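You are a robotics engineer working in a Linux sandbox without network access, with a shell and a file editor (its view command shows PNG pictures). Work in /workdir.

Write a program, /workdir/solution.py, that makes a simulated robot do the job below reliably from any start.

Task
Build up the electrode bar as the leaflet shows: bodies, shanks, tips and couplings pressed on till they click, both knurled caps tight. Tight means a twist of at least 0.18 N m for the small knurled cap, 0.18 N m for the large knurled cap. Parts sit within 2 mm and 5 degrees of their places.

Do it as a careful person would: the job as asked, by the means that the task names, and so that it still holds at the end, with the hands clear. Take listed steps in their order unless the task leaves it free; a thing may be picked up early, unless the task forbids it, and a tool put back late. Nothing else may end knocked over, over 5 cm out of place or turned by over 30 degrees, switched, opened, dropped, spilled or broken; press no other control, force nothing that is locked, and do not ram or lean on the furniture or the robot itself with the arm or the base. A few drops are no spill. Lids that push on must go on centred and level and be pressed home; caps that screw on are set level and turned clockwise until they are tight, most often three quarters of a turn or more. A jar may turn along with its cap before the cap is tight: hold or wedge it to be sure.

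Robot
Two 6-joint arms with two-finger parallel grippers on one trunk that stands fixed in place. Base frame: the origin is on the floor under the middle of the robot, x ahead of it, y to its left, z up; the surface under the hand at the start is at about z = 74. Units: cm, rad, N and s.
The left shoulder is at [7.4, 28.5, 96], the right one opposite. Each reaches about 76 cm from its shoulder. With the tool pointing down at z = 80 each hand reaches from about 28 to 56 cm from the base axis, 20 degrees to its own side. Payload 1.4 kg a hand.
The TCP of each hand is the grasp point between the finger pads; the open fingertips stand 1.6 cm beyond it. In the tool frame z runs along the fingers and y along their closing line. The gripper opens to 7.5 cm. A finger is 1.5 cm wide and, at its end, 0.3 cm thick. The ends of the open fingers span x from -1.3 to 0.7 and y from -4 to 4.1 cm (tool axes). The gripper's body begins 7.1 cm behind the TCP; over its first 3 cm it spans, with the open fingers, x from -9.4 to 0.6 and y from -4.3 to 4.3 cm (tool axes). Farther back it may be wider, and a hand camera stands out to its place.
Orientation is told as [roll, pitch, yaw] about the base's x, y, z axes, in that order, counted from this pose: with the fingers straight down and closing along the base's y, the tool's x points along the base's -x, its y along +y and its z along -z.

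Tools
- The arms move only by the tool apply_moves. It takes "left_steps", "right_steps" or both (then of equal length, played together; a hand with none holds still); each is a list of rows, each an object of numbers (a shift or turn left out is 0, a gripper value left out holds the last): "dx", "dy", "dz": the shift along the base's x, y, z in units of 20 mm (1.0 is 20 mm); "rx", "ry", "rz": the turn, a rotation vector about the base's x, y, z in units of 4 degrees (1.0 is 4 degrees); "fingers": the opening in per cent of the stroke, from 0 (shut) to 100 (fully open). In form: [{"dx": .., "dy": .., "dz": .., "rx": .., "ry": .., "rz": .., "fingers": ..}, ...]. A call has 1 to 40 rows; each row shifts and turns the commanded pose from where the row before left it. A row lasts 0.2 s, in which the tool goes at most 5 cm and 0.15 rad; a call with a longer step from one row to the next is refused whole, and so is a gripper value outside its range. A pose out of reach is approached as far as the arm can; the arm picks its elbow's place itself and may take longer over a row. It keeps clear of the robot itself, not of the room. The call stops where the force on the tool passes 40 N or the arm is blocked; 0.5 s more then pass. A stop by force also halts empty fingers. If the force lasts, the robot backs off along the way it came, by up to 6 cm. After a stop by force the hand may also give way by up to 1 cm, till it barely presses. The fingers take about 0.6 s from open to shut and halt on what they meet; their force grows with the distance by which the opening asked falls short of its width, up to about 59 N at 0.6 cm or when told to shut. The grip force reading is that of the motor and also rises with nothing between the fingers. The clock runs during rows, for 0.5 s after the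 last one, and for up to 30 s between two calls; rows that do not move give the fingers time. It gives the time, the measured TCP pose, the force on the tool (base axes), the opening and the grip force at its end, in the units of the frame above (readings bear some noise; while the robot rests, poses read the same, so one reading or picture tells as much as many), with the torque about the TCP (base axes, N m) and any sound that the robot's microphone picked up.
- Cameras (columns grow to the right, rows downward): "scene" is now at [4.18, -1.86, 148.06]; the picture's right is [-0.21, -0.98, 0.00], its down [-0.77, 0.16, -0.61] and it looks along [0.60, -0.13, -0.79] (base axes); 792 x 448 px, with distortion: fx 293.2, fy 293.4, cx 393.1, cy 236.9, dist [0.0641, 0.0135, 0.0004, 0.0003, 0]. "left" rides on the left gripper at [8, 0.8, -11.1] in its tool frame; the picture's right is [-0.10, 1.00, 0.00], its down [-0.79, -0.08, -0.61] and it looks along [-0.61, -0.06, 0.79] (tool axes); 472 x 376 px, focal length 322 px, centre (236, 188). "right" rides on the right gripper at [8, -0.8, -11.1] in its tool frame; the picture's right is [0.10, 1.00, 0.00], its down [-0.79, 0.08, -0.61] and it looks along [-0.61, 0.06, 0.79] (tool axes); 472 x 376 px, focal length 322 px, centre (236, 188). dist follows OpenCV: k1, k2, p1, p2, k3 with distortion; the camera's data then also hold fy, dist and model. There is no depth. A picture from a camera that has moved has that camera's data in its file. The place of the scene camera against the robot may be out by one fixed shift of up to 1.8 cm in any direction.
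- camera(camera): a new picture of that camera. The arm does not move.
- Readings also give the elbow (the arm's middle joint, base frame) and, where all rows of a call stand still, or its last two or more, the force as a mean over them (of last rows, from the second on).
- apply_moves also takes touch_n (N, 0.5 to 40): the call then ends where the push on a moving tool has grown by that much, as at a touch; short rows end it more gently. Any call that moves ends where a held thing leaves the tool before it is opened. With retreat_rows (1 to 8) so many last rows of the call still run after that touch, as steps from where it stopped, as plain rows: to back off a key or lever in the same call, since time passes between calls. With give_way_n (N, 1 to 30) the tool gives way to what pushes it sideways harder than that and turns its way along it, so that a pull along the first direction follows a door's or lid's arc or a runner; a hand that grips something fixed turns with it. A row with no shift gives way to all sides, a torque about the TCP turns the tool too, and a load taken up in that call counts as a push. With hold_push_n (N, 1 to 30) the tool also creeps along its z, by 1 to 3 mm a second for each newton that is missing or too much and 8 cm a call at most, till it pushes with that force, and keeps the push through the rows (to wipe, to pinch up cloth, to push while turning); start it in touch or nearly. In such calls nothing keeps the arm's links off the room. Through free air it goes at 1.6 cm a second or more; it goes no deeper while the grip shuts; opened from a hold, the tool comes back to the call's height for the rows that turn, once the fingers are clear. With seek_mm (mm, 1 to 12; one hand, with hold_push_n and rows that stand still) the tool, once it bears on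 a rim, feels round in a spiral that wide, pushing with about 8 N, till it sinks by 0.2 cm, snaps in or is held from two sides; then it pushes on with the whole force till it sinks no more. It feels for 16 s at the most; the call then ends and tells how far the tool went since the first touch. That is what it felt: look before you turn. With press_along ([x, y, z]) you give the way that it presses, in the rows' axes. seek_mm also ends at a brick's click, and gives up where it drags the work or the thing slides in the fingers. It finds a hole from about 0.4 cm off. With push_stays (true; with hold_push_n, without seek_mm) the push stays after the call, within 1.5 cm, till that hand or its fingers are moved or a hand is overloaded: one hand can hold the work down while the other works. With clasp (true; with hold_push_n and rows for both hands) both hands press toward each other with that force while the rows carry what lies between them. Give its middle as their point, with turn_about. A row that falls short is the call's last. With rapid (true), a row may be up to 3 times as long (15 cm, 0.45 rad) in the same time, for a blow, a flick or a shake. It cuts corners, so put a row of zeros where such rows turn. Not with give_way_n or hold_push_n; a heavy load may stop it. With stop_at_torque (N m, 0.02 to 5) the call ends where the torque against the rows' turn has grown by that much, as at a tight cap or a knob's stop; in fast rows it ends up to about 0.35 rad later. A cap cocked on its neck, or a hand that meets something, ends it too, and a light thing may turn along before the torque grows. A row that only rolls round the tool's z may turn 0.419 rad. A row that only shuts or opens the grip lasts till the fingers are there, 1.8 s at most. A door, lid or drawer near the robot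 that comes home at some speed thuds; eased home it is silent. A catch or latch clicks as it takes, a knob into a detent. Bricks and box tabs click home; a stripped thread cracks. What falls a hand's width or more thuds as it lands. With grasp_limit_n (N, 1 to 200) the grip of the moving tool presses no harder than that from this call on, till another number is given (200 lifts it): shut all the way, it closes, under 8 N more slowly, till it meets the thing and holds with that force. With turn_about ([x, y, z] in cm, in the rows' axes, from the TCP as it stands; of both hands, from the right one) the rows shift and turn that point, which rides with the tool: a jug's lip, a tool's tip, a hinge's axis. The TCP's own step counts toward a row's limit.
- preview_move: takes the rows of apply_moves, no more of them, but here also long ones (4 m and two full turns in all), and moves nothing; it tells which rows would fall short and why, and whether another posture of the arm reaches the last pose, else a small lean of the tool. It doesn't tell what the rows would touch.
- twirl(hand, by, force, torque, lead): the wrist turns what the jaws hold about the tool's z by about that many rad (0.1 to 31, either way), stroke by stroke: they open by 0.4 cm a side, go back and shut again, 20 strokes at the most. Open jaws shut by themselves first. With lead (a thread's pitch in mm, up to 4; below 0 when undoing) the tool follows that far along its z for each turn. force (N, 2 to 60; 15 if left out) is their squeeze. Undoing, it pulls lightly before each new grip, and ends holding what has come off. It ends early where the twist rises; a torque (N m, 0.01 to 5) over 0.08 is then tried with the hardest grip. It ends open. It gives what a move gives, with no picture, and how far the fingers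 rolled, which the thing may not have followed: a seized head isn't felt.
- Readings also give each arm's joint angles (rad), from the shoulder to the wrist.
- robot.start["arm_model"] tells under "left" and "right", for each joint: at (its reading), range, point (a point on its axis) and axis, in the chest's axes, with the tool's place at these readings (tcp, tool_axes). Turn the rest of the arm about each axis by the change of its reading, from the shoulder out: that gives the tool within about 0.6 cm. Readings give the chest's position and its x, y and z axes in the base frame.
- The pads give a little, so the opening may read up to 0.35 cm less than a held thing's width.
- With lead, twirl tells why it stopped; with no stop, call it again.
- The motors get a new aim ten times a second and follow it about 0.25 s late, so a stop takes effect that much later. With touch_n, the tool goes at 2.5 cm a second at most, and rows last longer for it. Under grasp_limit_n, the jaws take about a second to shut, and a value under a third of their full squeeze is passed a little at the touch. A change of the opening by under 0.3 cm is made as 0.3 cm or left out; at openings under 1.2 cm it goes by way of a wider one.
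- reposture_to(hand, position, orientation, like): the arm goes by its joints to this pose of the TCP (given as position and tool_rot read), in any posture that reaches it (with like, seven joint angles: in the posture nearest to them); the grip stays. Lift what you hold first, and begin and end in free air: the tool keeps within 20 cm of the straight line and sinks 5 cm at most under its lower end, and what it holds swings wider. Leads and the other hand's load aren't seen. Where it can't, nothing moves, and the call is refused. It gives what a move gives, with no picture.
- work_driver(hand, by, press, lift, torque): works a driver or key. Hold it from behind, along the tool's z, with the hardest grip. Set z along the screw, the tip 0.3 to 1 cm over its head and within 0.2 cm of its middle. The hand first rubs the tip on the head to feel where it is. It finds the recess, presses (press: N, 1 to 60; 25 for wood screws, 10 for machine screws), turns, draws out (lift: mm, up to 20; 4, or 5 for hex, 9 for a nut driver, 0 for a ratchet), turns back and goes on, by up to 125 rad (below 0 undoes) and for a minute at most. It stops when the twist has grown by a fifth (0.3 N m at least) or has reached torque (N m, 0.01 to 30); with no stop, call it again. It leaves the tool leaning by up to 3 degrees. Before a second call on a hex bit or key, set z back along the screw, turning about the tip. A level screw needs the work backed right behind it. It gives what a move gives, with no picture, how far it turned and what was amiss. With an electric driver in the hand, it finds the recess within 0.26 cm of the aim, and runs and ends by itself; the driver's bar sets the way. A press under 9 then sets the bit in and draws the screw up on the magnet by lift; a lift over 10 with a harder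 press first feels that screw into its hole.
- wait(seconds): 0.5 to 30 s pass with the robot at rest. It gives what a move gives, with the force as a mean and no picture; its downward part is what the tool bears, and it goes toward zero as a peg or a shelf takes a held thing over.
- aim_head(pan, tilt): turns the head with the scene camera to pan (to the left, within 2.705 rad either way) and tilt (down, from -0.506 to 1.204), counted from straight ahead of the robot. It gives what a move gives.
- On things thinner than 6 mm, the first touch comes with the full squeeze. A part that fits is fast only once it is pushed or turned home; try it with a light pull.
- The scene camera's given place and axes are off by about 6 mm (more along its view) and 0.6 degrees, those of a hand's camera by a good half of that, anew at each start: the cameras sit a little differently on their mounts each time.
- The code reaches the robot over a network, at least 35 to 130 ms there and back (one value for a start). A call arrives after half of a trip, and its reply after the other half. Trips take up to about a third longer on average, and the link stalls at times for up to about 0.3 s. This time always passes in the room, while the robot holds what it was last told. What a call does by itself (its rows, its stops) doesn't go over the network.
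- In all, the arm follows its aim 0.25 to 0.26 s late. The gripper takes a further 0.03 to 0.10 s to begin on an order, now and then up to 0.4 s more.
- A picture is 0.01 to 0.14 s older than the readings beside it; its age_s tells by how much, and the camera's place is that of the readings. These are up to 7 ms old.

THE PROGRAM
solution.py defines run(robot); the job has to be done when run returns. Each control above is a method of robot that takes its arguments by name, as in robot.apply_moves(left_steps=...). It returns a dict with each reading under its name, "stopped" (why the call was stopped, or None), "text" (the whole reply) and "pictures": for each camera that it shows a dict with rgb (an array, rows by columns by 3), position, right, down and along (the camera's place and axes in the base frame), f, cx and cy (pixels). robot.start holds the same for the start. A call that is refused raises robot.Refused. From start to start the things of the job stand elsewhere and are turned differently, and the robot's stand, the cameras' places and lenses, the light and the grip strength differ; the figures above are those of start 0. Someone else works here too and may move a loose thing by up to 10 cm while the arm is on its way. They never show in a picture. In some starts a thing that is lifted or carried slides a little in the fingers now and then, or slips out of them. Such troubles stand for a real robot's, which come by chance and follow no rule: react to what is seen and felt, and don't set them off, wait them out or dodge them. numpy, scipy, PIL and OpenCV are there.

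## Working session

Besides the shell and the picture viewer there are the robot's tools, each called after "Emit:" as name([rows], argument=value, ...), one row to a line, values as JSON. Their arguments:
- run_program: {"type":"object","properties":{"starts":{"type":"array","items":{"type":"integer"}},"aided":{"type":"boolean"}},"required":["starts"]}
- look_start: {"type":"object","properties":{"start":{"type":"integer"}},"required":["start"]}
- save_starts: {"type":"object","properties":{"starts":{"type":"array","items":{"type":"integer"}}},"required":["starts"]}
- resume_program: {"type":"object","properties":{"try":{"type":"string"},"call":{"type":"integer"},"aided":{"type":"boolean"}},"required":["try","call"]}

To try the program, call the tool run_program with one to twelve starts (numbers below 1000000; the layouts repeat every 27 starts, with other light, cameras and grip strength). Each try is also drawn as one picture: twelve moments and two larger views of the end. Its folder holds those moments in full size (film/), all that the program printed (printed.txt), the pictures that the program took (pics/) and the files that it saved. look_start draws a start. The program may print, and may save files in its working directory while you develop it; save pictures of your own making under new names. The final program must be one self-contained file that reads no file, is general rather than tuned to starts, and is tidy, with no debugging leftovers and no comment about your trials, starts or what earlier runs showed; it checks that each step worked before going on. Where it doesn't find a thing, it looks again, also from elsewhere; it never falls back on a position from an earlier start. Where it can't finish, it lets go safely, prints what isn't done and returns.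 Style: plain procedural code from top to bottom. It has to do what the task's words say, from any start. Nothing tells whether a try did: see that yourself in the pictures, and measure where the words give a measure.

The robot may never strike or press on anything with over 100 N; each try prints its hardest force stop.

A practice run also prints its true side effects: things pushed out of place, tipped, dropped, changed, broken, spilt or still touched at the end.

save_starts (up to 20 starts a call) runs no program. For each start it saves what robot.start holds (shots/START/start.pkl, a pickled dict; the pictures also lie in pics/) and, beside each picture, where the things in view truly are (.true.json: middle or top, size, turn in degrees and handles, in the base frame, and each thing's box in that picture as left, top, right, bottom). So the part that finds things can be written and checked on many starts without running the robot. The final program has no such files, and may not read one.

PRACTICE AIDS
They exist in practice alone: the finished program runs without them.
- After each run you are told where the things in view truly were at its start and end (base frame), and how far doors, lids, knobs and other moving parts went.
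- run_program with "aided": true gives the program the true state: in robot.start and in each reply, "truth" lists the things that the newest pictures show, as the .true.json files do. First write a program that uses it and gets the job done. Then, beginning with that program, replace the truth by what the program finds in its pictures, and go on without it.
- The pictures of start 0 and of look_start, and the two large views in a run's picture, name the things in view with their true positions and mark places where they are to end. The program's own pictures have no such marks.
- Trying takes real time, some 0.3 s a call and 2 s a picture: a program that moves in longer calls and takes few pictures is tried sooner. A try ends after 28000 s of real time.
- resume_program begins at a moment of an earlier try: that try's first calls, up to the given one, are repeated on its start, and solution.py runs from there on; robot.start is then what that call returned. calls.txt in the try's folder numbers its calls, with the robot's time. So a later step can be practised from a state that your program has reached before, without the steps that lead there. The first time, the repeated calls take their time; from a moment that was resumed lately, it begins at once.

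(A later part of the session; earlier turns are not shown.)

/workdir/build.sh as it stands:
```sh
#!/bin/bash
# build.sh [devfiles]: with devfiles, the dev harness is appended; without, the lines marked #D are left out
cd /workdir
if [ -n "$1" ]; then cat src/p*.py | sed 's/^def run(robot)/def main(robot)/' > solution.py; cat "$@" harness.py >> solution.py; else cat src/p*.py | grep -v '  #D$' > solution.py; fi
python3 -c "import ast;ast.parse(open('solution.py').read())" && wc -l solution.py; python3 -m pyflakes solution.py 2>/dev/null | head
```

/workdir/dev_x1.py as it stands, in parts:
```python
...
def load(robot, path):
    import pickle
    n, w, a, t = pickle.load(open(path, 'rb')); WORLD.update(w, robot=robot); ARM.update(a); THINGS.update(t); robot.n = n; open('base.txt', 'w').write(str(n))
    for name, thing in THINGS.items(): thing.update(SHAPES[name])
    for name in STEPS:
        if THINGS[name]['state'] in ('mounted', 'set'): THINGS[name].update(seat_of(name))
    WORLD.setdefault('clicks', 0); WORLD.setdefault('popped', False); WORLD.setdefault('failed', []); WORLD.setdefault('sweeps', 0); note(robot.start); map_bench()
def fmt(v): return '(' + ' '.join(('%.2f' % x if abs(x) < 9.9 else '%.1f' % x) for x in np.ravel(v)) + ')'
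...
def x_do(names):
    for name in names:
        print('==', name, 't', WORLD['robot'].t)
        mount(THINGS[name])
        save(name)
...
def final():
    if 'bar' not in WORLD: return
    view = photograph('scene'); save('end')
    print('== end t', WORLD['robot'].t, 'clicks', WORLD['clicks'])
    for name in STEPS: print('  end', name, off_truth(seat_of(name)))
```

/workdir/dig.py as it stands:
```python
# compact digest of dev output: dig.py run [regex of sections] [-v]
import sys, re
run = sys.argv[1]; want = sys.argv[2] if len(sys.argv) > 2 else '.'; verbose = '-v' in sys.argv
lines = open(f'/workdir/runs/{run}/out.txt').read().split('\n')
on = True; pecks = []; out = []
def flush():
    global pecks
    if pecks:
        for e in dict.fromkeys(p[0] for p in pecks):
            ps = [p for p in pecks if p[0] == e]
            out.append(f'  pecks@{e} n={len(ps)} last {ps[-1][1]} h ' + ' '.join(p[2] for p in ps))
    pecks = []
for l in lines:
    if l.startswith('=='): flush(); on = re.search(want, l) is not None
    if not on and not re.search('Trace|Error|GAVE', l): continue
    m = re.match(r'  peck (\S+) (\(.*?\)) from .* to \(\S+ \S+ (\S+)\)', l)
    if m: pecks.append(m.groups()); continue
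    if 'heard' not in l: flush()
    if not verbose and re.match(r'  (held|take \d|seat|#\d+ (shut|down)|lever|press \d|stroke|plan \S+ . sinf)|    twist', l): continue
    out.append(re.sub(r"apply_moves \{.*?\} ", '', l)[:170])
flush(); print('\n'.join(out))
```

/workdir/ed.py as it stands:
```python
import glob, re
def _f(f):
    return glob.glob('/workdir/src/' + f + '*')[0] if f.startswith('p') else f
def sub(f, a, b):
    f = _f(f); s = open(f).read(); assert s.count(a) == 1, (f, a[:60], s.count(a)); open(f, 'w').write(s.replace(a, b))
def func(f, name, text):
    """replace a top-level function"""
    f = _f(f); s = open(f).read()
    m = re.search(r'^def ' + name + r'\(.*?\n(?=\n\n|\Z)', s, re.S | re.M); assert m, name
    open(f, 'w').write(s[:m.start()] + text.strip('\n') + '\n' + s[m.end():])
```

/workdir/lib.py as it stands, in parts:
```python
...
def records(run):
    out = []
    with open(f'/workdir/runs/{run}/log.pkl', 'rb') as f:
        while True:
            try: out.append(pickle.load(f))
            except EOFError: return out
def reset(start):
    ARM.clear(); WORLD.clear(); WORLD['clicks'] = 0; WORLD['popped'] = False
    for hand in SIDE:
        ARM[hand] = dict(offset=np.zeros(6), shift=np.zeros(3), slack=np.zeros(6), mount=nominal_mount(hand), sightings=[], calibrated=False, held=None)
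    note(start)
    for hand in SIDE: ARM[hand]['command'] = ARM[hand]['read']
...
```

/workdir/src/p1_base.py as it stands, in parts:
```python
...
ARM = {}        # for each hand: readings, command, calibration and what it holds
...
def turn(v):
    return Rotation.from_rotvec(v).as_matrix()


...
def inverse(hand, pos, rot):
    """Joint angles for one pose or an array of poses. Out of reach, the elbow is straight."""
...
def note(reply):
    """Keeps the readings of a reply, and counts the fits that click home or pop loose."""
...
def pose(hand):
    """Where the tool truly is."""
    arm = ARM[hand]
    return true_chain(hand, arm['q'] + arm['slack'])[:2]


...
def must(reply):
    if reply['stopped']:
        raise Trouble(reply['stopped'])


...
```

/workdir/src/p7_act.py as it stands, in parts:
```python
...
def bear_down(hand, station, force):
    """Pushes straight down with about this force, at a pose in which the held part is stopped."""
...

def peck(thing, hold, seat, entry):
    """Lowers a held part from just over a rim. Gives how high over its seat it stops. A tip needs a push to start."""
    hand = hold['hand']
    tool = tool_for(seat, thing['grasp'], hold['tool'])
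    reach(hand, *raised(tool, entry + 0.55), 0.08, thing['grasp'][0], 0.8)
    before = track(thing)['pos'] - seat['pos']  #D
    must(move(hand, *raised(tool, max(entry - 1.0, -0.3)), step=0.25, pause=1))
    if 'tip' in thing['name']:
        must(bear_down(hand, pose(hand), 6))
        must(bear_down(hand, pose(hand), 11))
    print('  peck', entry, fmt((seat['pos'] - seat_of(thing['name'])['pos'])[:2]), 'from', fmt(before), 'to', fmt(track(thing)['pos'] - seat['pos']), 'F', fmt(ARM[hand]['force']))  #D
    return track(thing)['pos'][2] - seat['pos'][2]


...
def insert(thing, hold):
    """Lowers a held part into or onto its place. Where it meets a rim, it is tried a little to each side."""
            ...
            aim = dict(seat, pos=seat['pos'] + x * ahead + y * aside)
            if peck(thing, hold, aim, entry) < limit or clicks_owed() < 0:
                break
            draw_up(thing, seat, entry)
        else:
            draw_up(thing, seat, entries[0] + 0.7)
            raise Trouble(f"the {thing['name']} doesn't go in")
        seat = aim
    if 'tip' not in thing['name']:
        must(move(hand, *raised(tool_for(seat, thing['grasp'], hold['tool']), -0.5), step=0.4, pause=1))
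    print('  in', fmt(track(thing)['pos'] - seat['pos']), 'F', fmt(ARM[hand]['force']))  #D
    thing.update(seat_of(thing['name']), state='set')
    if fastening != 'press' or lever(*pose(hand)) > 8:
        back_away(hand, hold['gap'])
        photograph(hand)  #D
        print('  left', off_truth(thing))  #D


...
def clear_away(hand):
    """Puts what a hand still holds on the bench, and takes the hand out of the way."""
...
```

```bash
cd /workdir && python3 - <<'EOF'
from ed import *
sub('p7','''    """Lowers a held part from just over a rim. Gives how high over its seat it stops. A tip needs a push to start."""''','''    """Lowers a held part from just over a rim. Gives how high over its seat it stops. A snug one needs a push to start."""''')
sub('p7',"    if 'tip' in thing['name']:\n        must(bear_down(hand, pose(hand), 6))","    if snug(thing):\n        must(bear_down(hand, pose(hand), 6))")
sub('p7',"        if 'tip' in thing['name']:\n            limit","        if snug(thing):\n            limit")
sub('p7',"    if 'tip' not in thing['name']:\n        must(move","    if not snug(thing):\n        must(move")
sub('p7',"def peck(thing","def snug(thing):\n    return thing['name'].endswith(('tip', 'coupling'))\n\n\ndef peck(thing")
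EOF
tail -4 runs/028_start11/saved.txt
cat > dev_m.py <<'EOF'
def main(robot):
    load(robot, '/workdir/runs/028_start11/state_second_tip.pkl')
    x_do(['blue coupling', 'red coupling'])
    for hand in ARM: clear_away(hand)
    final()
EOF
./build.sh dev_x1.py dev_m.py; python3 dig.py 028_start11 "cap|tip" | cut -c1-170 | grep -v stroke | head -70
```

```text
first tip 934
second tip set 975
second tip 981
end 1345
2126 solution.py
left 4 (-0.05 0.59 -0.01 0.96 1.31 1.70) (0.32 0.00 0.33) (7.90 0.90 -11.1)
right 4 (-0.09 0.04 0.54 4.76 -0.90 -0.80) (2.36 -0.17 -0.16) (7.87 -0.95 -10.9)
bar (48.2 -10.9 74.0) (0.00 0.00 0.26) lost []
== small cap t 523.9
  examine (53.1 -52.8 75.4) fit 0.95 seen 1.00 lead 1.00 T[0.45 -0.31 0.00 t0/0] #376
  plan 0.0 r s0 l2.0 c0.0 yaw-130 -> r s0 l2.0 c0.0 yaw100 
  pecks@3.9 n=1 last (0.09 0.07) h 2.69
  in (0.26 -0.27 1.59) F (4.00 2.70 9.30)
  left T[-0.03 0.30 -0.30 t0/2]
  turning right 0.0 2.0 1.2443454447464477 119.99999999999999
   !! #497 t=754.5 ['stopped in row 8 (right hand): the torque grew by the amount asked; the commanded pose is now the measured one']
  left T[0.17 0.10 0.40 t0/0] [{'name': 'small knurled cap', 'centre': [48.0, -7.8, 81.7], 'size': [2.6, 2.6, 2.8], 'yaw': -87.0, 'tilt': 0, 'foot_top_z': [80.3, 83.1]}]
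== large cap t 763.4
  examine (40.1 -39.3 75.4) fit 0.87 seen 0.93 lead 1.00 T[0.06 -0.26 0.01 t0/0] #508
  plan 0.0 r s0 l2.0 c0.0 yaw-20 -> r s0 l2.0 c0.0 yaw-0 
  pecks@3.9 n=1 last (0.03 -0.13) h 2.61
  in (0.21 0.09 0.27) F (2.70 1.50 3.30)
  left T[0.20 0.10 -0.00 t0/0]
  turning right 0.0 2.0 1.0 119.99999999999999
   !! #608 t=966.5 ['stopped in row 8 (right hand): the torque grew by the amount asked; the commanded pose is now the measured one']
  left T[0.20 0.10 0.40 t0/0] [{'name': 'large knurled cap', 'centre': [48.0, -14.2, 81.7], 'size': [3.4, 3.4, 2.8], 'yaw': -159.0, 'tilt': 0, 'foot_top_z': [80.3, 83.1]}
== first tip t 1271.2
  examine (56.1 -3.32 75.1) fit 0.83 seen 1.00 lead 1.00 T[0.18 0.28 0.04 t0/0] #820
  plan 1.0 r s30 l1.5 c0.4 yaw90 -> r s30 l1.5 c0.6 yaw40 
  pecks@0.98 n=1 last (-0.34 0.72) h 0.94
  pecks@0.98 n=1 last (0.12 0.33) h 0.90
  pecks@0.98 n=1 last (0.01 0.20) h 0.89
  pecks@0.98 n=1 last (0.23 0.46) h 0.90
  pecks@0.98 n=1 last (-0.05 0.36) h 0.91
  pecks@0.98 n=1 last (0.18 0.17) h 0.86
  pecks@0.98 n=1 last (0.06 0.49) h 0.90
  pecks@0.98 n=1 last (0.29 0.30) h 0.85
  pecks@0.98 n=1 last (-0.16 0.23) h 0.90
  pecks@0.98 n=1 last (0.07 0.04) h 0.32
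  in (-0.24 0.01 0.32) F (-2.00 -2.20 10.8)
  left T[0.04 0.10 -0.36 t0/5]
   !! #930 t=1433.3 ['heard: snap']
  left T[0.14 0.10 -0.06 t0/3]
== second tip t 1437.9
  examine (33.8 13.1 75.1) fit 1.00 seen 1.00 lead 1.00 T[-0.05 0.13 0.04 t0/0] #938
  plan 0.4 r s0 l1.5 c0.0 yaw-40 -> r s0 l1.5 c0.4 yaw40 
  take failed 0.0 #942
  TROUBLE the second tip isn't between the fingers 942
  review lost second tip T[3.55 7.03 0.04 t0/0] #946
  examine (33.8 13.1 75.1) fit 0.00 seen 1.00 lead 1.00 T[3.55 7.03 0.04 t0/0] #946
  examine (30.1 6.21 75.1) fit 0.91 seen 1.00 lead 1.00 T[-0.21 0.11 0.04 t0/0] #949
  plan 0.4 r s0 l1.5 c0.0 yaw0 -> r s0 l1.5 c0.4 yaw40 
  pecks@0.98 n=1 last (0.22 0.46) h 0.75
  pecks@0.98 n=1 last (-0.16 -0.00) h 0.20
  in (0.06 -0.13 0.20) F (-1.20 0.00 9.9)
   !! #977 t=1516.4 ['heard: snap']
  left T[0.22 0.10 -0.06 t0/1]
```

Emit:
resume_program(try="028_start11", call=981, aided=true)

```text
start 11: the program ran to its end; ended at 1710 s after 119 calls; force stops 0; side effects: none; picture: runs/030_start11/film.png
truly, at the start (base frame, cm): long water tube middle [44.5, 17.8, 78.5], turned -87.0 degrees; short water tube middle [50.5, 18.1, 77.5], turned -87.0 degrees; small insulating bush middle [35.3, 17.4, 75.4], turned -140.0 degrees; small ceramic pin middle [61.2, -13.3, 76.1], turned 168.0 degrees; large insulating bush middle [39.2, 4.6, 75.4], turned 94.0 degrees; large ceramic pin middle [32.9, -40.0, 76.1], turned 89.0 degrees; long copper shank middle [35.0, -2.1, 75.1], turned 104.0 degrees; domed welding tip middle [55.9, -3.6, 75.1], turned 167.0 degrees; short copper shank middle [58.1, 3.2, 75.1], turned -127.0 degrees; domed welding tip middle [33.9, 13.0, 75.1], turned -68.0 degrees; small electrode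 body middle [36.3, -26.1, 75.3], turned -101.0 degrees; small knurled cap middle [52.7, -52.5, 75.4], turned 65.0 degrees; large electrode body middle [55.8, -11.3, 75.7], turned 100.0 degrees; large knurled cap middle [40.0, -39.0, 75.4], turned -162.0 degrees; blue water coupling middle [45.6, 26.1, 75.0], turned -101.0 degrees; red water coupling middle [40.1, -11.3, 75.0], turned -33.0 degrees
truly, at the end (base frame, cm): large ceramic pin middle [48.0, -14.2, 82.5], turned -153.0 degrees; long copper shank middle [48.0, -1.8, 80.4], turned -146.0 degrees; domed welding tip middle [48.0, -1.8, 84.4], turned 127.0 degrees; short copper shank middle [48.0, -20.2, 79.4], turned -46.0 degrees; domed welding tip middle [48.0, -20.2, 82.4], turned -107.0 degrees; small electrode body middle [48.0, -7.8, 78.8], turned -179.0 degrees; small knurled cap middle [48.0, -7.8, 81.7], turned -87.0 degrees; large electrode body middle [48.0, -14.2, 78.8], turned -130.0 degrees; large knurled cap middle [48.0, -14.2, 81.7], turned -159.0 degrees; blue water coupling middle [48.0, 2.8, 79.2], turned 69.0 degrees; red water coupling middle [48.0, -24.9, 79.2], turned -111.0 degrees; white stem holder middle [54.0, -39.0, 75.3], turned -90.0 degrees
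```

```bash
cd /workdir && cat runs/030_start11/out.txt | cut -c1-170; cat dig.py
```

```text
== blue coupling t 0
  examine (45.6 26.5 75.0) fit 0.98 seen 1.00 lead 0.31 T[-0.03 0.41 -0.02 t90/90] #985
  plan 2.6 l s55 l3.0 c1.1 yaw79 -> l s55 l3.0 c1.5 yaw-110 
  take 1.00 1.00 (-0.24 -0.24 0.13) T[-0.27 0.17 0.11 t90/90] #989
  #992 shut 1.96 err (-0.03 -0.12 0.12) 0.3deg gap 1.83
  held 0.86 (-0.05 -0.01 0.03) -0.3deg T[-0.21 0.23 0.12 t90/90] #994
  plan 0.9 l sinf l0.0 c0.4 yaw80 -> l sinf l0.0 c0.9 yaw-109 
  seat (-0.08 -0.06 0.03) (0.33 0.45)
  held 0.80 (0.03 0.00 -0.04) 0.3deg T[0.02 0.21 0.02 t0/1] #998
  peck 1.35 (0.48 -0.27) from (-0.01 -0.03 2.00) to (-0.03 0.12 1.09) F (-1.60 0.30 10.0)
  held 0.78 (-0.01 0.00 0.02) -0.1deg T[-0.03 0.15 0.06 t1/1] #1005
  peck 1.35 (-0.08 -0.06) from (-0.01 -0.02 1.80) to (0.01 0.30 0.18) F (3.10 -0.60 9.30)
  in (0.01 0.30 0.18) F (3.10 -0.60 9.30)
  left T[0.02 0.20 -0.48 t0/2]
  #1020 shut 1.96 err (0.06 -0.03 0.10) 0.3deg gap 1.86
  lever 0.1 reach 50.1
  press 10 (-2.50 1.40 8.60) (0.07 -0.04 0.01) moved (-0.10 -0.05 -0.19)
  press 15 (-1.50 1.00 12.8) (0.04 -0.05 -0.01) moved (-0.16 -0.04 -0.38)
  press 19 (1.20 -0.80 17.0) (0.13 0.00 -0.01) moved (-0.17 -0.02 -0.51)
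   !! #1024 t=1595.2 apply_moves {} ['heard: snap']
  press 23 (-2.10 1.20 18.9) (0.02 -0.13 -0.01) moved (-0.25 0.03 -0.99)
  left T[0.12 0.10 0.02 t0/1]
== red coupling t 1600.3
  examine (40.1 -11.4 75.0) fit 0.99 seen 1.00 lead 0.22 T[0.04 -0.08 -0.01 t90/90] #1032
  plan 2.3 r s-48 l2.8 c1.1 yaw-33 -> r s-48 l2.8 c1.2 yaw-110 
  take 0.84 0.91 (0.05 0.29 0.05) T[0.09 0.20 0.05 t91/90] #1035
  #1040 shut 1.96 err (0.17 0.05 -0.07) 0.1deg gap 1.83
  held 0.68 (0.06 0.03 0.14) 0.4deg T[0.20 0.26 -0.01 t91/90] #1042
  plan 1.2 r sinf l0.0 c0.6 yaw-33 -> r sinf l0.0 c1.2 yaw-110 
  seat (-0.09 -0.06 -0.22) (-0.07 -0.04)
  held 0.91 (-0.03 -0.01 0.04) -0.5deg T[0.22 0.04 -0.33 t1/1] #1045
  peck 1.35 (0.47 -0.26) from (0.01 0.01 1.95) to (0.22 0.10 0.82) F (-1.70 -0.20 11.7)
  held 0.79 (0.04 0.00 -0.06) 0.1deg T[0.27 -0.06 -0.20 t2/3] #1054
  peck 1.35 (-0.09 -0.06) from (-0.02 -0.02 1.73) to (0.12 0.15 0.78) F (-3.40 0.70 11.8)
  held 0.91 (0.02 0.01 -0.04) -0.2deg T[0.22 -0.01 -0.26 t2/4] #1062
  peck 1.35 (-0.03 0.10) from (-0.08 -0.02 1.84) to (0.32 0.09 0.79) F (-2.80 1.10 13.1)
  held 0.93 (0.02 0.00 -0.04) -0.2deg T[0.26 -0.15 -0.21 t2/4] #1072
  peck 1.35 (-0.15 -0.22) from (0.02 -0.02 1.75) to (0.02 -0.27 -0.06) F (-1.70 0.00 10.1)
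  in (0.02 -0.27 -0.06) F (-1.70 0.00 10.1)
  left T[0.24 0.20 -0.48 t0/2]
  #1090 shut 1.96 err (-0.01 -0.12 -0.16) 0.2deg gap 1.86
  lever 0.2 reach 42.5
  press 10 (1.70 1.00 11.0) (-0.05 0.21 0.02) moved (0.01 0.00 -0.23)
  press 15 (-1.00 0.60 14.9) (-0.03 0.22 0.02) moved (-0.05 0.00 -0.43)
  press 19 (-2.70 -0.10 17.4) (-0.05 0.20 0.07) moved (-0.09 0.00 -0.58)
   !! #1094 t=1701.4 apply_moves {} ['heard: snap']
  press 23 (-0.30 1.60 18.7) (-0.17 0.31 0.02) moved (-0.12 0.07 -1.04)
  left T[0.24 0.20 0.02 t0/1]
== end t 1709.5 clicks 8
  end small body T[0.17 0.10 -0.02 t0/0]
  end large body T[0.20 0.10 -0.02 t0/0]
  end small bush 
  end large bush 
  end small pin 
  end large pin T[0.20 0.10 -0.02 t0/0]
  end small cap T[0.17 0.10 0.40 t0/0]
  end large cap T[0.20 0.10 0.40 t0/0]
  end long tube 
  end short tube 
  end long shank T[0.14 0.10 -0.02 t0/0]
  end short shank T[0.22 0.10 -0.02 t0/0]
  end first tip T[0.14 0.10 -0.06 t0/3]
  end second tip T[0.22 0.10 -0.06 t0/1]
  end blue coupling T[0.12 0.10 0.02 t0/1]
  end red coupling T[0.24 0.20 0.02 t0/1]
real 185 cpu 5
# compact digest of dev output: dig.py run [regex of sections] [-v]
import sys, re
run = sys.argv[1]; want = sys.argv[2] if len(sys.argv) > 2 else '.'; verbose = '-v' in sys.argv
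lines = open(f'/workdir/runs/{run}/out.txt').read().split('\n')
on = True; pecks = []; out = []
def flush():
    global pecks
    if pecks:
        for e in dict.fromkeys(p[0] for p in pecks):
            ps = [p for p in pecks if p[0] == e]
            out.append(f'  pecks@{e} n={len(ps)} last {ps[-1][1]} h ' + ' '.join(p[2] for p in ps))
    pecks = []
for l in lines:
    if l.startswith('=='): flush(); on = re.search(want, l) is not None
    if not on and not re.search('Trace|Error|GAVE', l): continue
    m = re.match(r'  peck (\S+) (\(.*?\)) from .* to \(\S+ \S+ (\S+)\)', l)
    if m: pecks.append(m.groups()); continue
    if 'heard' not in l: flush()
    if not verbose and re.match(r'  (held|take \d|seat|#\d+ (shut|down)|lever|press \d|stroke|plan \S+ . sinf)|    twist', l): continue
    out.append(re.sub(r"apply_moves \{.*?\} ", '', l)[:170])
flush(); print('\n'.join(out))
```

View /workdir/runs/030_start11/film.png

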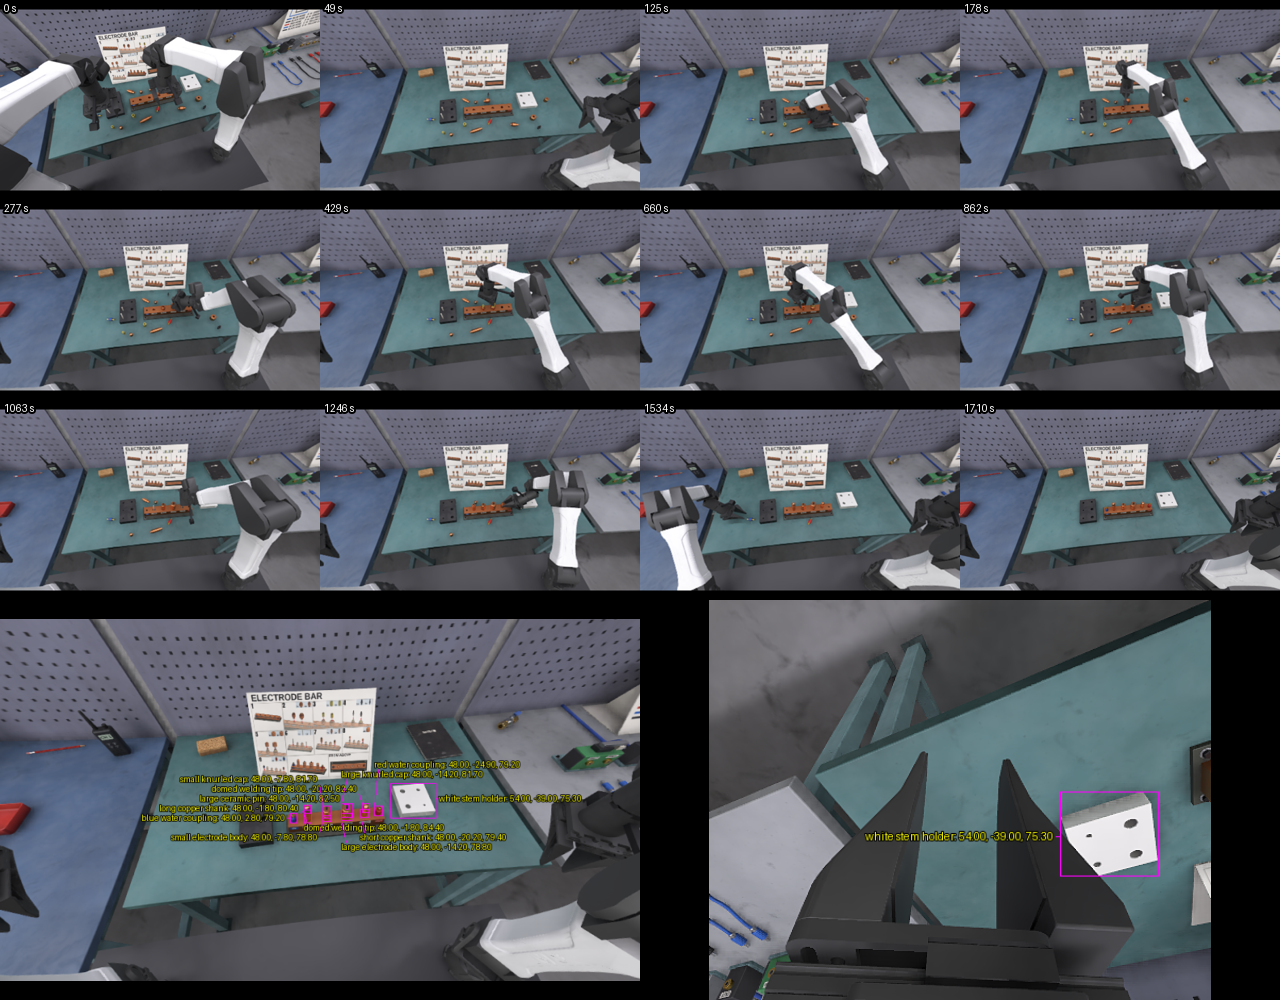

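```bash
cd /workdir && python3 dig.py 028_start6 "large cap|small pin" -v | cut -c1-170 | head -60; python3 dig.py 028_start4 "small pin" -v | cut -c1-170 | head -20
```

```text
left 4 (-0.17 0.39 -0.10 0.08 -0.92 -3.09) (-0.00 0.03 -0.01) (8.00 0.91 -10.7)
right 4 (-0.20 -0.26 -0.07 1.05 0.98 0.46) (0.35 0.31 -0.23) (7.76 -0.81 -11.0)
bar (48.1 -11.1 74.0) (0.00 0.00 0.19) lost []
== small pin t 430.4
  examine (52.5 -15.7 76.1) fit 0.73 seen 1.00 lead 1.00 T[0.38 0.63 -0.83 t0/0] #315
  plan 0.8 r s10 l3.2 c0.4 yaw10 -> r s10 l3.2 c0.4 yaw-0 
  take failed 0.12244897959183673 #318
  TROUBLE the small pin isn't between the fingers 318
  examine (52.4 -15.7 76.1) fit 0.72 seen 1.00 lead 1.00 T[0.27 0.56 -0.82 t0/0] #321
  plan 1.2 r s-25 l3.2 c0.7 yaw-70 -> r s-25 l3.2 c0.5 yaw130 
  take failed 0.2857142857142857 #324
  TROUBLE the small pin isn't between the fingers 324
  examine (52.4 -15.7 76.1) fit 0.41 seen 0.90 lead 1.00 T[0.27 0.56 -0.82 t0/0] #327
  examine (52.2 -16.4 76.9) fit 0.91 seen 1.00 lead 1.00 T[0.10 -0.15 -0.01 t0/0] #330
  plan 1.7 r s10 l3.2 c1.2 yaw90 -> r s10 l3.2 c0.4 yaw-0 
  take 0.77 0.85 (0.06 0.13 0.02) T[0.16 -0.02 0.01 t0/0] #333
  #340 shut 0.56 err (0.09 0.01 0.14) 0.4deg gap 0.46
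  held 0.64 (0.01 0.00 -0.02) -0.2deg T[0.08 -0.00 0.09 t1/1] #342
  plan 0.0 r sinf l0.0 c0.0 yaw120 -> r sinf l0.0 c0.0 yaw0 
  seat (0.04 -0.04 -0.08) (0.15 -0.03)
  held 0.73 (-0.01 -0.00 0.01) 0.0deg T[0.09 -0.05 -0.04 t0/0] #345
  pecks@1.6 n=1 last (0.04 -0.04) h 0.53
  in (0.01 -0.02 0.09) F (2.80 0.70 4.50)
  left T[0.07 0.05 -0.01 t0/0]
  check (0.57 0.50 0.21 0.17) 1.00 (0.05 -0.02 0.03) T[0.07 0.05 -0.01 t0/0] #355
  check (0.73 0.38 0.19 0.12) 1.00 (-0.03 -0.06 -0.00) T[0.07 0.05 -0.01 t0/0] #358
== large cap t 752.1
   !! #523 t=754.3 ['stopped in row 8 (right hand): the force on the tool passed its limit at 41 N (the readings are from after the stop); the commanded pose is now the m
  examine (38.0 -36.1 75.4) fit 0.97 seen 0.77 lead 1.00 T[0.05 -0.14 0.00 t0/0] #526
  plan 0.0 r s0 l2.0 c0.0 yaw-120 -> r s0 l2.0 c0.0 yaw120 
  take 0.91 0.84 (-0.02 0.16 0.14) T[0.03 0.02 0.15 t0/0] #533
  #544 shut 3.34 err (-0.08 -0.58 0.01) 3.7deg gap 3.31
  held 0.88 (-0.04 -0.02 0.07) -0.7deg T[-0.01 -0.04 0.06 t3/4] #546
  plan 0.0 r sinf l0.0 c0.0 yaw-120 -> r sinf l0.0 c0.0 yaw130 
  seat (0.05 0.02 -0.04) (0.26 0.00)
  held 0.89 (0.02 0.01 -0.06) 0.1deg T[0.15 -0.14 0.19 t4/4] #553
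  pecks@3.9 n=1 last (0.05 0.02) h 4.09
  held 0.99 (-0.01 0.00 0.01) -0.2deg T[0.20 -0.10 0.24 t10/11] #561
  pecks@3.9 n=1 last (0.16 -0.11) h 2.07
  in (0.04 -1.16 1.82) F (-5.30 -0.70 10.4)
  left T[0.29 0.85 -1.20 t0/46]
  turning right 0.0 2.0 2.050159393645516 59.99999999999999
  #590 shut 3.34 err (-0.53 -1.13 -0.97) 3.2deg gap 4.07
  TROUBLE the fingers didn't close on the large cap 593
  turning right 0.0 2.0 2.414617300878012 59.99999999999999
  #611 shut 3.34 err (-1.70 -0.62 0.25) 4.7deg gap 3.69
  TROUBLE the fingers didn't close on the large cap 614
  turning right 0.0 2.0 3.0281312277001096 59.99999999999999
  #632 shut 3.34 err (0.03 -1.28 -0.81) 4.1deg gap 1.48
  TROUBLE the fingers didn't close on the large cap 635
  turning right 29.999999999999996 2.0 4.442265404741927 119.99999999999999
  #653 shut 3.34 err (-1.10 -0.86 -0.20) 4.0deg gap 0.0
  TROUBLE the fingers didn't close on the large cap 656
  TROUBLE the large cap is nowhere to be seen 710
  TROUBLE the large cap is nowhere to be seen 762
  TROUBLE the large cap is nowhere to be seen 811
  TROUBLE the large cap is nowhere to be seen 869
  TROUBLE the large cap is nowhere to be seen 918
Stopped: the large cap is nowhere to be seen
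Not done: large cap, long tube, short tube, long shank, short shank, first tip, second tip, blue coupling, red coupling
left 4 (0.13 0.36 0.18 -2.15 1.12 -3.18) (-0.71 -0.28 0.36) (8.69 0.63 -11.5)
right 4 (0.18 0.18 0.48 -1.72 1.71 -0.54) (-0.59 0.27 0.43) (7.95 -1.21 -10.9)
bar (48.1 -1.07 74.0) (0.00 0.00 -0.33) lost []
== small pin t 391.4
  examine (69.5 -23.0 76.1) fit 1.00 seen 1.00 lead 1.00 T[-0.05 -0.11 -0.02 t0/0] #258
  plan 2.3 r s40 l3.0 c0.7 yaw10 -> r s40 l3.0 c1.5 yaw-0 
  take 0.93 0.91 (0.11 -0.12 0.02) T[0.06 -0.24 0.00 t0/0] #261
  #264 shut 0.56 err (0.04 0.03 -0.24) 0.2deg gap 1.15
  TROUBLE the fingers didn't close on the small pin 267
  examine (69.7 -23.2 76.1) fit 1.00 seen 1.00 lead 1.00 T[0.09 -0.35 -0.02 t0/0] #270
  plan 4.2 r s48 l2.7 c2.0 yaw-30 -> r s48 l2.7 c2.2 yaw-0 
  take 0.91 0.86 (0.05 -0.01 0.02) T[0.14 -0.36 0.00 t0/0] #273
  #276 shut 0.56 err (0.00 -0.07 -0.06) 0.2deg gap 1.11
   !! #277 t=415.3 ['stopped in row 2 (right hand): the held thing left the tool; the commanded pose is now the measured one']
  TROUBLE the fingers didn't close on the small pin 279
  review lost small pin T[-3.11 1.25 1.48 t0/101] #282
  examine (69.7 -23.2 76.1) fit 0.00 seen 1.00 lead 1.00 T[-3.11 1.25 1.48 t0/101] #282
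  examine (72.8 -24.9 74.6) fit 0.63 seen 1.00 lead 0.07 T[-0.03 -0.37 0.03 t90/101] #285
  examine (72.7 -24.8 74.6) fit 0.68 seen 1.00 lead 0.06 T[-0.15 -0.31 0.03 t91/101] #288
  examine (72.7 -24.8 74.6) fit 0.63 seen 1.00 lead 0.07 T[-0.14 -0.31 0.04 t92/101] #291
```

```bash
cd /workdir && grep -n -B12 -A3 "#523" runs/028_start6/out.txt | cut -c1-260; python3 - <<'EOF'
import sys; sys.path.insert(0,'/workdir')
from lib import *
R=records('028_start6')
for i in range(519,548):
    n,k,r=R[i]
    h=[a for a in k if 'steps' in a]
    print(i,n,len(k[h[0]]) if h else '',h[0][:1] if h else '',r['right_position'],r['right_tool_rot'],r['right_force'],r['right_moment'],r['right_finger_gap'],r['stopped'] and r['stopped'][:30])
EOF
```

```text
166-  stroke 88 880 (2.80 1.50 3.10) -0.06
167-  stroke 88 969 (-7.10 -4.10 2.10) -0.33
168-  stroke 88 1057 (-8.70 -5.50 2.20) -0.23
169-   !! #513 t=742.8 apply_moves {'stop_at_torque': 0.3} ['stopped in row 9 (right hand): the torque grew by the amount asked; the commanded pose is now the measured one']
170-    twist 0.07 (3.70 1.60 5.60)
171-    twist 0.32 (3.20 0.70 4.90)
172-    twist 0.36 (-3.90 -3.30 4.20)
173-    twist 0.41 (-1.30 -2.00 2.80)
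174-    twist 0.47 (-2.10 -1.20 3.10)
175-  stroke 47 1104 (-2.10 -1.20 3.10) -0.08
176-  left T[0.07 -0.05 0.40 t0/0] [{'name': 'small knurled cap', 'centre': [48.0, -7.8, 81.7], 'size': [2.6, 2.6, 2.8], 'yaw': 89.0, 'tilt': 0, 'foot_top_z': [80.3, 83.1]}]
177-== large cap t 752.1
178:   !! #523 t=754.3 apply_moves {} ['stopped in row 8 (right hand): the force on the tool passed its limit at 41 N (the readings are from after the stop); the commanded pose is now the measured one']
179-  examine (38.0 -36.1 75.4) fit 0.97 seen 0.77 lead 1.00 T[0.05 -0.14 0.00 t0/0] #526
180-  plan 0.0 r s0 l2.0 c0.0 yaw-120 -> r s0 l2.0 c0.0 yaw120 
181-  take 0.91 0.84 (-0.02 0.16 0.14) T[0.03 0.02 0.15 t0/0] #533
519 apply_moves 3 r [47.92, -8.0, 83.05] [-0.002, -0.19, 1.278] [1.8, 0.4, 0.6] [-0.1, 0.14, -0.01] 2.49 None
520 apply_moves 1 r [47.85, -7.97, 82.97] [0.0, -0.19, 1.278] [1.9, 0.8, 0.1] [-0.05, 0.02, 0.01] 3.88 None
521 apply_moves 4 r [47.77, -8.64, 86.4] [-0.004, -0.19, 1.286] [-0.6, -0.9, -0.4] [0.0, -0.05, 0.01] 3.88 NoneTraceback (most recent call last):
  File "<stdin>", line 7, in <module>
KeyError: 'right_position'
```

```bash
cd /workdir && cat > calls.py <<'EOF'
import sys; sys.path.insert(0,'/workdir')
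from lib import *
run,a,b=sys.argv[1],int(sys.argv[2]),int(sys.argv[3])
R=records(run); base=int(open(f'/workdir/runs/{run}/base.txt').read()) if os.path.exists(f'/workdir/runs/{run}/base.txt') else 0
for i in range(a,b+1):
    n,k,r=R[i-base]
    h=[a for a in k if 'steps' in a]
    if not h: print(i,n,k); continue
    s=h[0][:-6]; rows=k[h[0]]
    print(i,s[0],len(rows),fmt([2*sum(x[d] for x in rows) for d in ('dx','dy','dz')]),fmt(r[s+'_position']),fmt(np.degrees(r[s+'_tool_rot'])),'F',fmt(r[s+'_force']),'M',fmt(r[s+'_moment']),r[s+'_finger_gap'],(r['stopped'] or '')[:30])
EOF
python3 calls.py 028_start6 521 566; ls runs/028_start6/film | head -20
```

```text
521 r 4 (-0.05 -0.58 3.86) (47.8 -8.64 86.4) (-0.23 -10.9 73.7) F (-0.60 -0.90 -0.40) M (0.00 -0.05 0.01) 3.88 
522 camera {'camera': 'right'}
523 r 8 (-6.16 -24.8 -4.41) (49.2 -15.0 85.7) (19.6 -26.4 53.8) F (3.00 0.00 1.10) M (0.05 0.02 -0.05) 0.0 stopped in row 8 (right hand):
524 r 8 (-12.6 -18.9 -4.11) (35.6 -34.4 80.7) (-15.2 15.7 47.7) F (1.80 1.00 -0.80) M (0.02 0.09 0.00) 0.0 
525 r 1 (0.00 0.00 0.00) (35.6 -34.4 80.7) (-15.2 15.8 47.7) F (2.60 1.20 -0.60) M (0.03 0.08 -0.02) 0.0 
526 camera {'camera': 'right'}
527 r 25 (1.51 -2.06 -0.96) (37.0 -36.6 80.0) (-0.63 5.84 -119.4) F (1.10 -0.50 -1.10) M (-0.03 0.03 0.04) 4.67 
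528 r 2 (0.23 -0.02 0.28) (37.1 -36.6 80.1) (-0.29 5.50 -119.3) F (0.40 -0.70 -2.20) M (0.01 -0.03 0.01) 4.67 
529 r 2 (0.41 0.19 0.39) (37.6 -36.4 80.4) (0.40 4.70 -119.5) F (0.50 0.40 -1.20) M (0.03 -0.02 0.03) 4.67 
530 r 2 (-0.17 0.05 -0.39) (37.5 -36.4 80.3) (0.00 4.70 -119.5) F (-1.60 0.50 1.20) M (0.02 0.00 0.00) 4.67 
531 r 2 (0.20 -0.06 0.44) (37.6 -36.4 80.5) (0.11 4.53 -119.5) F (-0.70 -1.00 -2.20) M (-0.04 -0.07 0.00) 4.67 
532 r 2 (-0.08 0.02 -0.17) (37.6 -36.4 80.4) (0.29 4.58 -119.5) F (1.60 -1.10 -0.80) M (0.03 0.02 -0.04) 4.67 
533 camera {'camera': 'right'}
534 r 3 (-0.21 0.22 -2.26) (37.6 -36.3 78.5) (0.23 4.93 -119.5) F (0.40 -0.50 0.90) M (0.02 0.02 0.01) 4.67 
535 r 2 (0.38 -0.11 0.64) (37.7 -36.3 78.7) (0.40 4.58 -119.4) F (-1.40 -0.20 0.50) M (0.02 -0.05 0.01) 4.67 
536 r 2 (-0.11 0.03 -0.22) (37.7 -36.3 78.7) (0.29 4.58 -119.4) F (0.00 -0.40 1.70) M (0.01 0.07 0.00) 4.67 
537 r 2 (0.05 -0.01 0.09) (37.8 -36.4 78.8) (0.52 4.58 -119.5) F (2.80 -1.10 -3.10) M (-0.02 -0.03 -0.01) 4.67 
538 r 2 (-0.07 0.02 -0.13) (37.9 -36.4 78.8) (0.52 4.58 -119.4) F (-0.70 0.00 0.40) M (-0.01 0.01 0.03) 4.67 
539 r 4 (-0.10 0.03 -1.76) (37.9 -36.3 77.2) (0.63 4.70 -119.4) F (-0.50 0.00 1.30) M (0.03 0.01 0.04) 4.67 
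540 r 2 (0.33 -0.10 0.57) (38.0 -36.3 77.3) (0.63 4.81 -119.4) F (2.90 -0.80 -2.40) M (0.01 0.02 0.01) 4.67 
541 r 2 (-0.05 0.02 -0.10) (37.9 -36.4 77.3) (0.69 4.81 -119.6) F (1.60 -0.70 -3.70) M (-0.06 -0.07 -0.04) 4.67 
542 r 2 (-0.02 0.00 -0.03) (37.9 -36.3 77.2) (0.57 4.81 -119.5) F (0.30 0.50 0.20) M (0.02 -0.01 0.02) 4.67 
543 r 2 (0.07 -0.02 0.12) (38.0 -36.4 77.3) (0.57 4.81 -119.5) F (-1.00 0.30 -1.30) M (-0.04 0.00 0.02) 4.67 
544 r 1 (0.00 0.00 0.00) (38.0 -36.4 77.3) (0.80 4.87 -119.5) F (1.20 -0.20 -0.40) M (0.01 0.03 -0.02) 3.31 
545 r 5 (0.24 -0.67 2.53) (37.8 -37.0 79.5) (1.32 8.71 -119.7) F (0.20 -0.30 -1.90) M (-0.03 -0.04 -0.04) 3.31 
546 camera {'camera': 'right'}
547 r 37 (8.85 22.6 8.89) (47.0 -14.3 88.7) (-2.18 8.31 129.9) F (1.40 0.30 0.20) M (-0.01 0.06 -0.02) 3.25 
548 r 2 (0.05 -0.09 -0.23) (47.0 -14.4 88.5) (-1.78 8.31 130.2) F (-0.60 -0.70 -0.80) M (-0.02 0.03 -0.03) 3.25 
549 r 2 (0.00 -0.17 -0.46) (47.0 -14.5 88.0) (-0.92 7.10 130.6) F (-2.50 -0.60 -1.40) M (-0.04 0.01 0.00) 3.25 
550 r 2 (0.16 -0.35 0.00) (47.2 -15.1 87.9) (-0.57 6.88 130.5) F (-5.40 -2.00 -1.60) M (0.02 -0.07 -0.05) 3.25 
551 r 2 (-0.00 -0.00 -0.00) (47.1 -15.0 87.9) (-0.69 6.88 130.5) F (-1.90 -0.20 -1.10) M (-0.02 -0.03 -0.01) 3.25 
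552 r 2 (0.00 -0.00 0.00) (47.1 -15.0 87.9) (-0.69 6.88 130.5) F (-2.30 -0.50 -0.70) M (0.00 -0.02 0.00) 3.25 
553 camera {'camera': 'right'}
554 r 3 (0.07 0.04 -0.87) (47.4 -15.1 87.7) (-0.80 6.88 130.4) F (-2.30 -1.50 0.70) M (0.01 -0.04 -0.04) 3.25 
555 r 3 (-0.09 0.20 -0.00) (47.2 -14.9 87.7) (-1.09 7.33 130.6) F (-1.40 -1.50 0.70) M (0.02 -0.04 0.02) 3.25 
556 r 3 (0.09 -0.20 0.00) (47.3 -15.1 87.7) (-0.69 7.51 130.6) F (-3.60 -2.10 0.50) M (-0.02 0.00 0.01) 3.25 
557 r 3 (-0.00 0.00 0.00) (47.3 -15.0 87.7) (-0.80 7.22 130.6) F (-4.10 -1.30 0.30) M (0.05 -0.05 0.01) 3.25 
558 r 3 (-0.00 -0.00 -0.00) (47.3 -15.0 87.7) (-0.97 7.28 130.4) F (-3.10 -1.30 0.90) M (0.01 0.00 0.06) 3.25 
559 r 9 (0.02 0.01 -1.56) (47.7 -15.1 87.7) (-1.49 8.82 130.2) F (-3.40 -1.30 5.50) M (0.02 0.02 0.03) 3.25 
560 r 2 (-0.11 -0.85 2.70) (46.9 -15.8 87.6) (-2.12 13.8 129.9) F (2.20 1.00 -1.20) M (-0.03 0.04 0.01) 3.25 
561 camera {'camera': 'right'}
562 r 4 (0.05 1.24 -0.67) (47.1 -14.6 87.7) (-1.32 7.91 130.1) F (-7.60 -3.50 -2.40) M (-0.01 -0.08 -0.07) 3.25 
563 r 3 (0.00 -0.20 -0.47) (47.2 -14.9 87.2) (-0.52 6.47 130.4) F (-0.70 -0.30 -1.30) M (-0.05 -0.04 -0.01) 3.25 
564 r 3 (0.09 -0.17 0.00) (47.2 -14.8 87.1) (-0.57 6.53 130.6) F (-1.60 -0.80 -1.10) M (-0.01 -0.03 -0.03) 3.25 
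565 r 3 (0.06 -0.16 0.00) (47.4 -15.1 87.1) (-0.80 6.42 130.5) F (-2.00 -1.80 -0.90) M (0.02 -0.05 -0.01) 3.25 
566 r 4 (-0.01 -0.01 -0.00) (47.4 -15.0 87.2) (-0.80 6.59 130.4) F (-1.10 -1.00 0.00) M (0.03 -0.03 0.06) 3.25 
00_0s.png
01_50s.png
02_87s.png
03_169s.png
04_264s.png
05_368s.png
06_569s.png
07_743s.png
08_925s.png
09_1075s.png
10_1166s.png
11_1304s.png
```

```bash
cd /workdir && cat > tmp/sync.py <<'EOF'
import sys; sys.path.insert(0,'/workdir')
from lib import *
for run in sys.argv[1:]:
    R=records(run); reset(R[0][2]); seg={h:[] for h in ARM}
    def flush(h,tag):
        if seg[h]: a=np.degrees(seg[h]); print(run,h,len(a),'mid',fmt((a.max(0)+a.min(0))/2),'half',fmt(np.ptp(a,axis=0)/2),tag)
        seg[h]=[]
    for i,(n,k,r) in enumerate(R[1:],1):
        note(r)
        for h in ARM:
            rows=k.get(h+'_steps')
            if not rows: continue
            p,q=ARM[h]['command']
            for x in rows: p=p+2*np.array([x['dx'],x['dy'],x['dz']]); q=turn(np.radians(4*np.array([x['rx'],x['ry'],x['rz']])))@q
            ARM[h]['command']=(p,q)
            if r['stopped'] or 'out of reach' in r['text']: ARM[h]['command']=ARM[h]['read']; flush(h,f"#{i} {(r['stopped'] or 'reach')[30:70]}")
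            elif np.linalg.norm([sum(x[d] for x in rows) for d in ('dx','dy','dz')])>4 and (R[i+1][0]=='camera' or R[min(i+2,len(R)-1)][0]=='camera'): seg[h].append(inverse(h,p,q)-ARM[h]['q'])
    for h in ARM: flush(h,'end')
EOF
python3 tmp/sync.py 028_start11 028_start6 028_start2 2>&1 | cut -c1-200
```

```text
028_start11 right 24 mid (-0.03 0.35 -0.63 -0.05 -0.22 -0.00) half (0.40 0.74 1.54 1.15 0.64 0.70) #497  the torque grew by the amount asked; th
028_start11 right 2 mid (-0.21 -0.47 0.33 0.09 0.34 0.14) half (0.10 0.71 0.20 0.44 0.02 0.30) #608  the torque grew by the amount asked; th
028_start11 left 24 mid (-0.05 -0.34 0.59 -0.40 0.52 -0.01) half (0.45 1.01 1.33 0.93 1.09 0.67) end
028_start11 right 12 mid (0.15 -0.11 -0.47 0.23 -0.22 -0.14) half (0.32 0.58 1.24 1.02 0.62 0.41) end
028_start6 right 24 mid (-0.08 -0.23 0.20 -0.69 0.15 -0.24) half (0.43 1.25 1.36 1.43 0.57 0.73) #513  the torque grew by the amount asked; th
028_start6 left 32 mid (-0.34 0.39 -0.99 0.44 0.40 -0.25) half (0.73 1.41 1.85 1.64 1.01 0.67) end
028_start6 right 63 mid (1.25 -0.31 -1.33 0.10 0.21 0.69) half (2.60 5.59 12.9 10.4 5.24 3.42) end
028_start2 right 19 mid (-0.03 0.15 0.12 -0.40 0.02 -0.05) half (0.22 0.95 2.13 1.52 0.50 0.58) #479 : the torque grew by the amount asked; t
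028_start2 right 2 mid (0.22 -1.16 1.93 -1.44 0.11 0.73) half (0.10 0.28 1.45 0.63 0.16 0.19) #603 : the torque grew by the amount asked; t
028_start2 left 13 mid (-0.15 0.02 -0.18 0.04 -0.08 -0.22) half (0.37 1.21 1.89 1.14 0.32 0.53) end
028_start2 right 4 mid (0.06 -0.13 0.71 -0.40 0.07 -0.11) half (0.24 0.30 0.56 0.28 0.21 0.36) end
```

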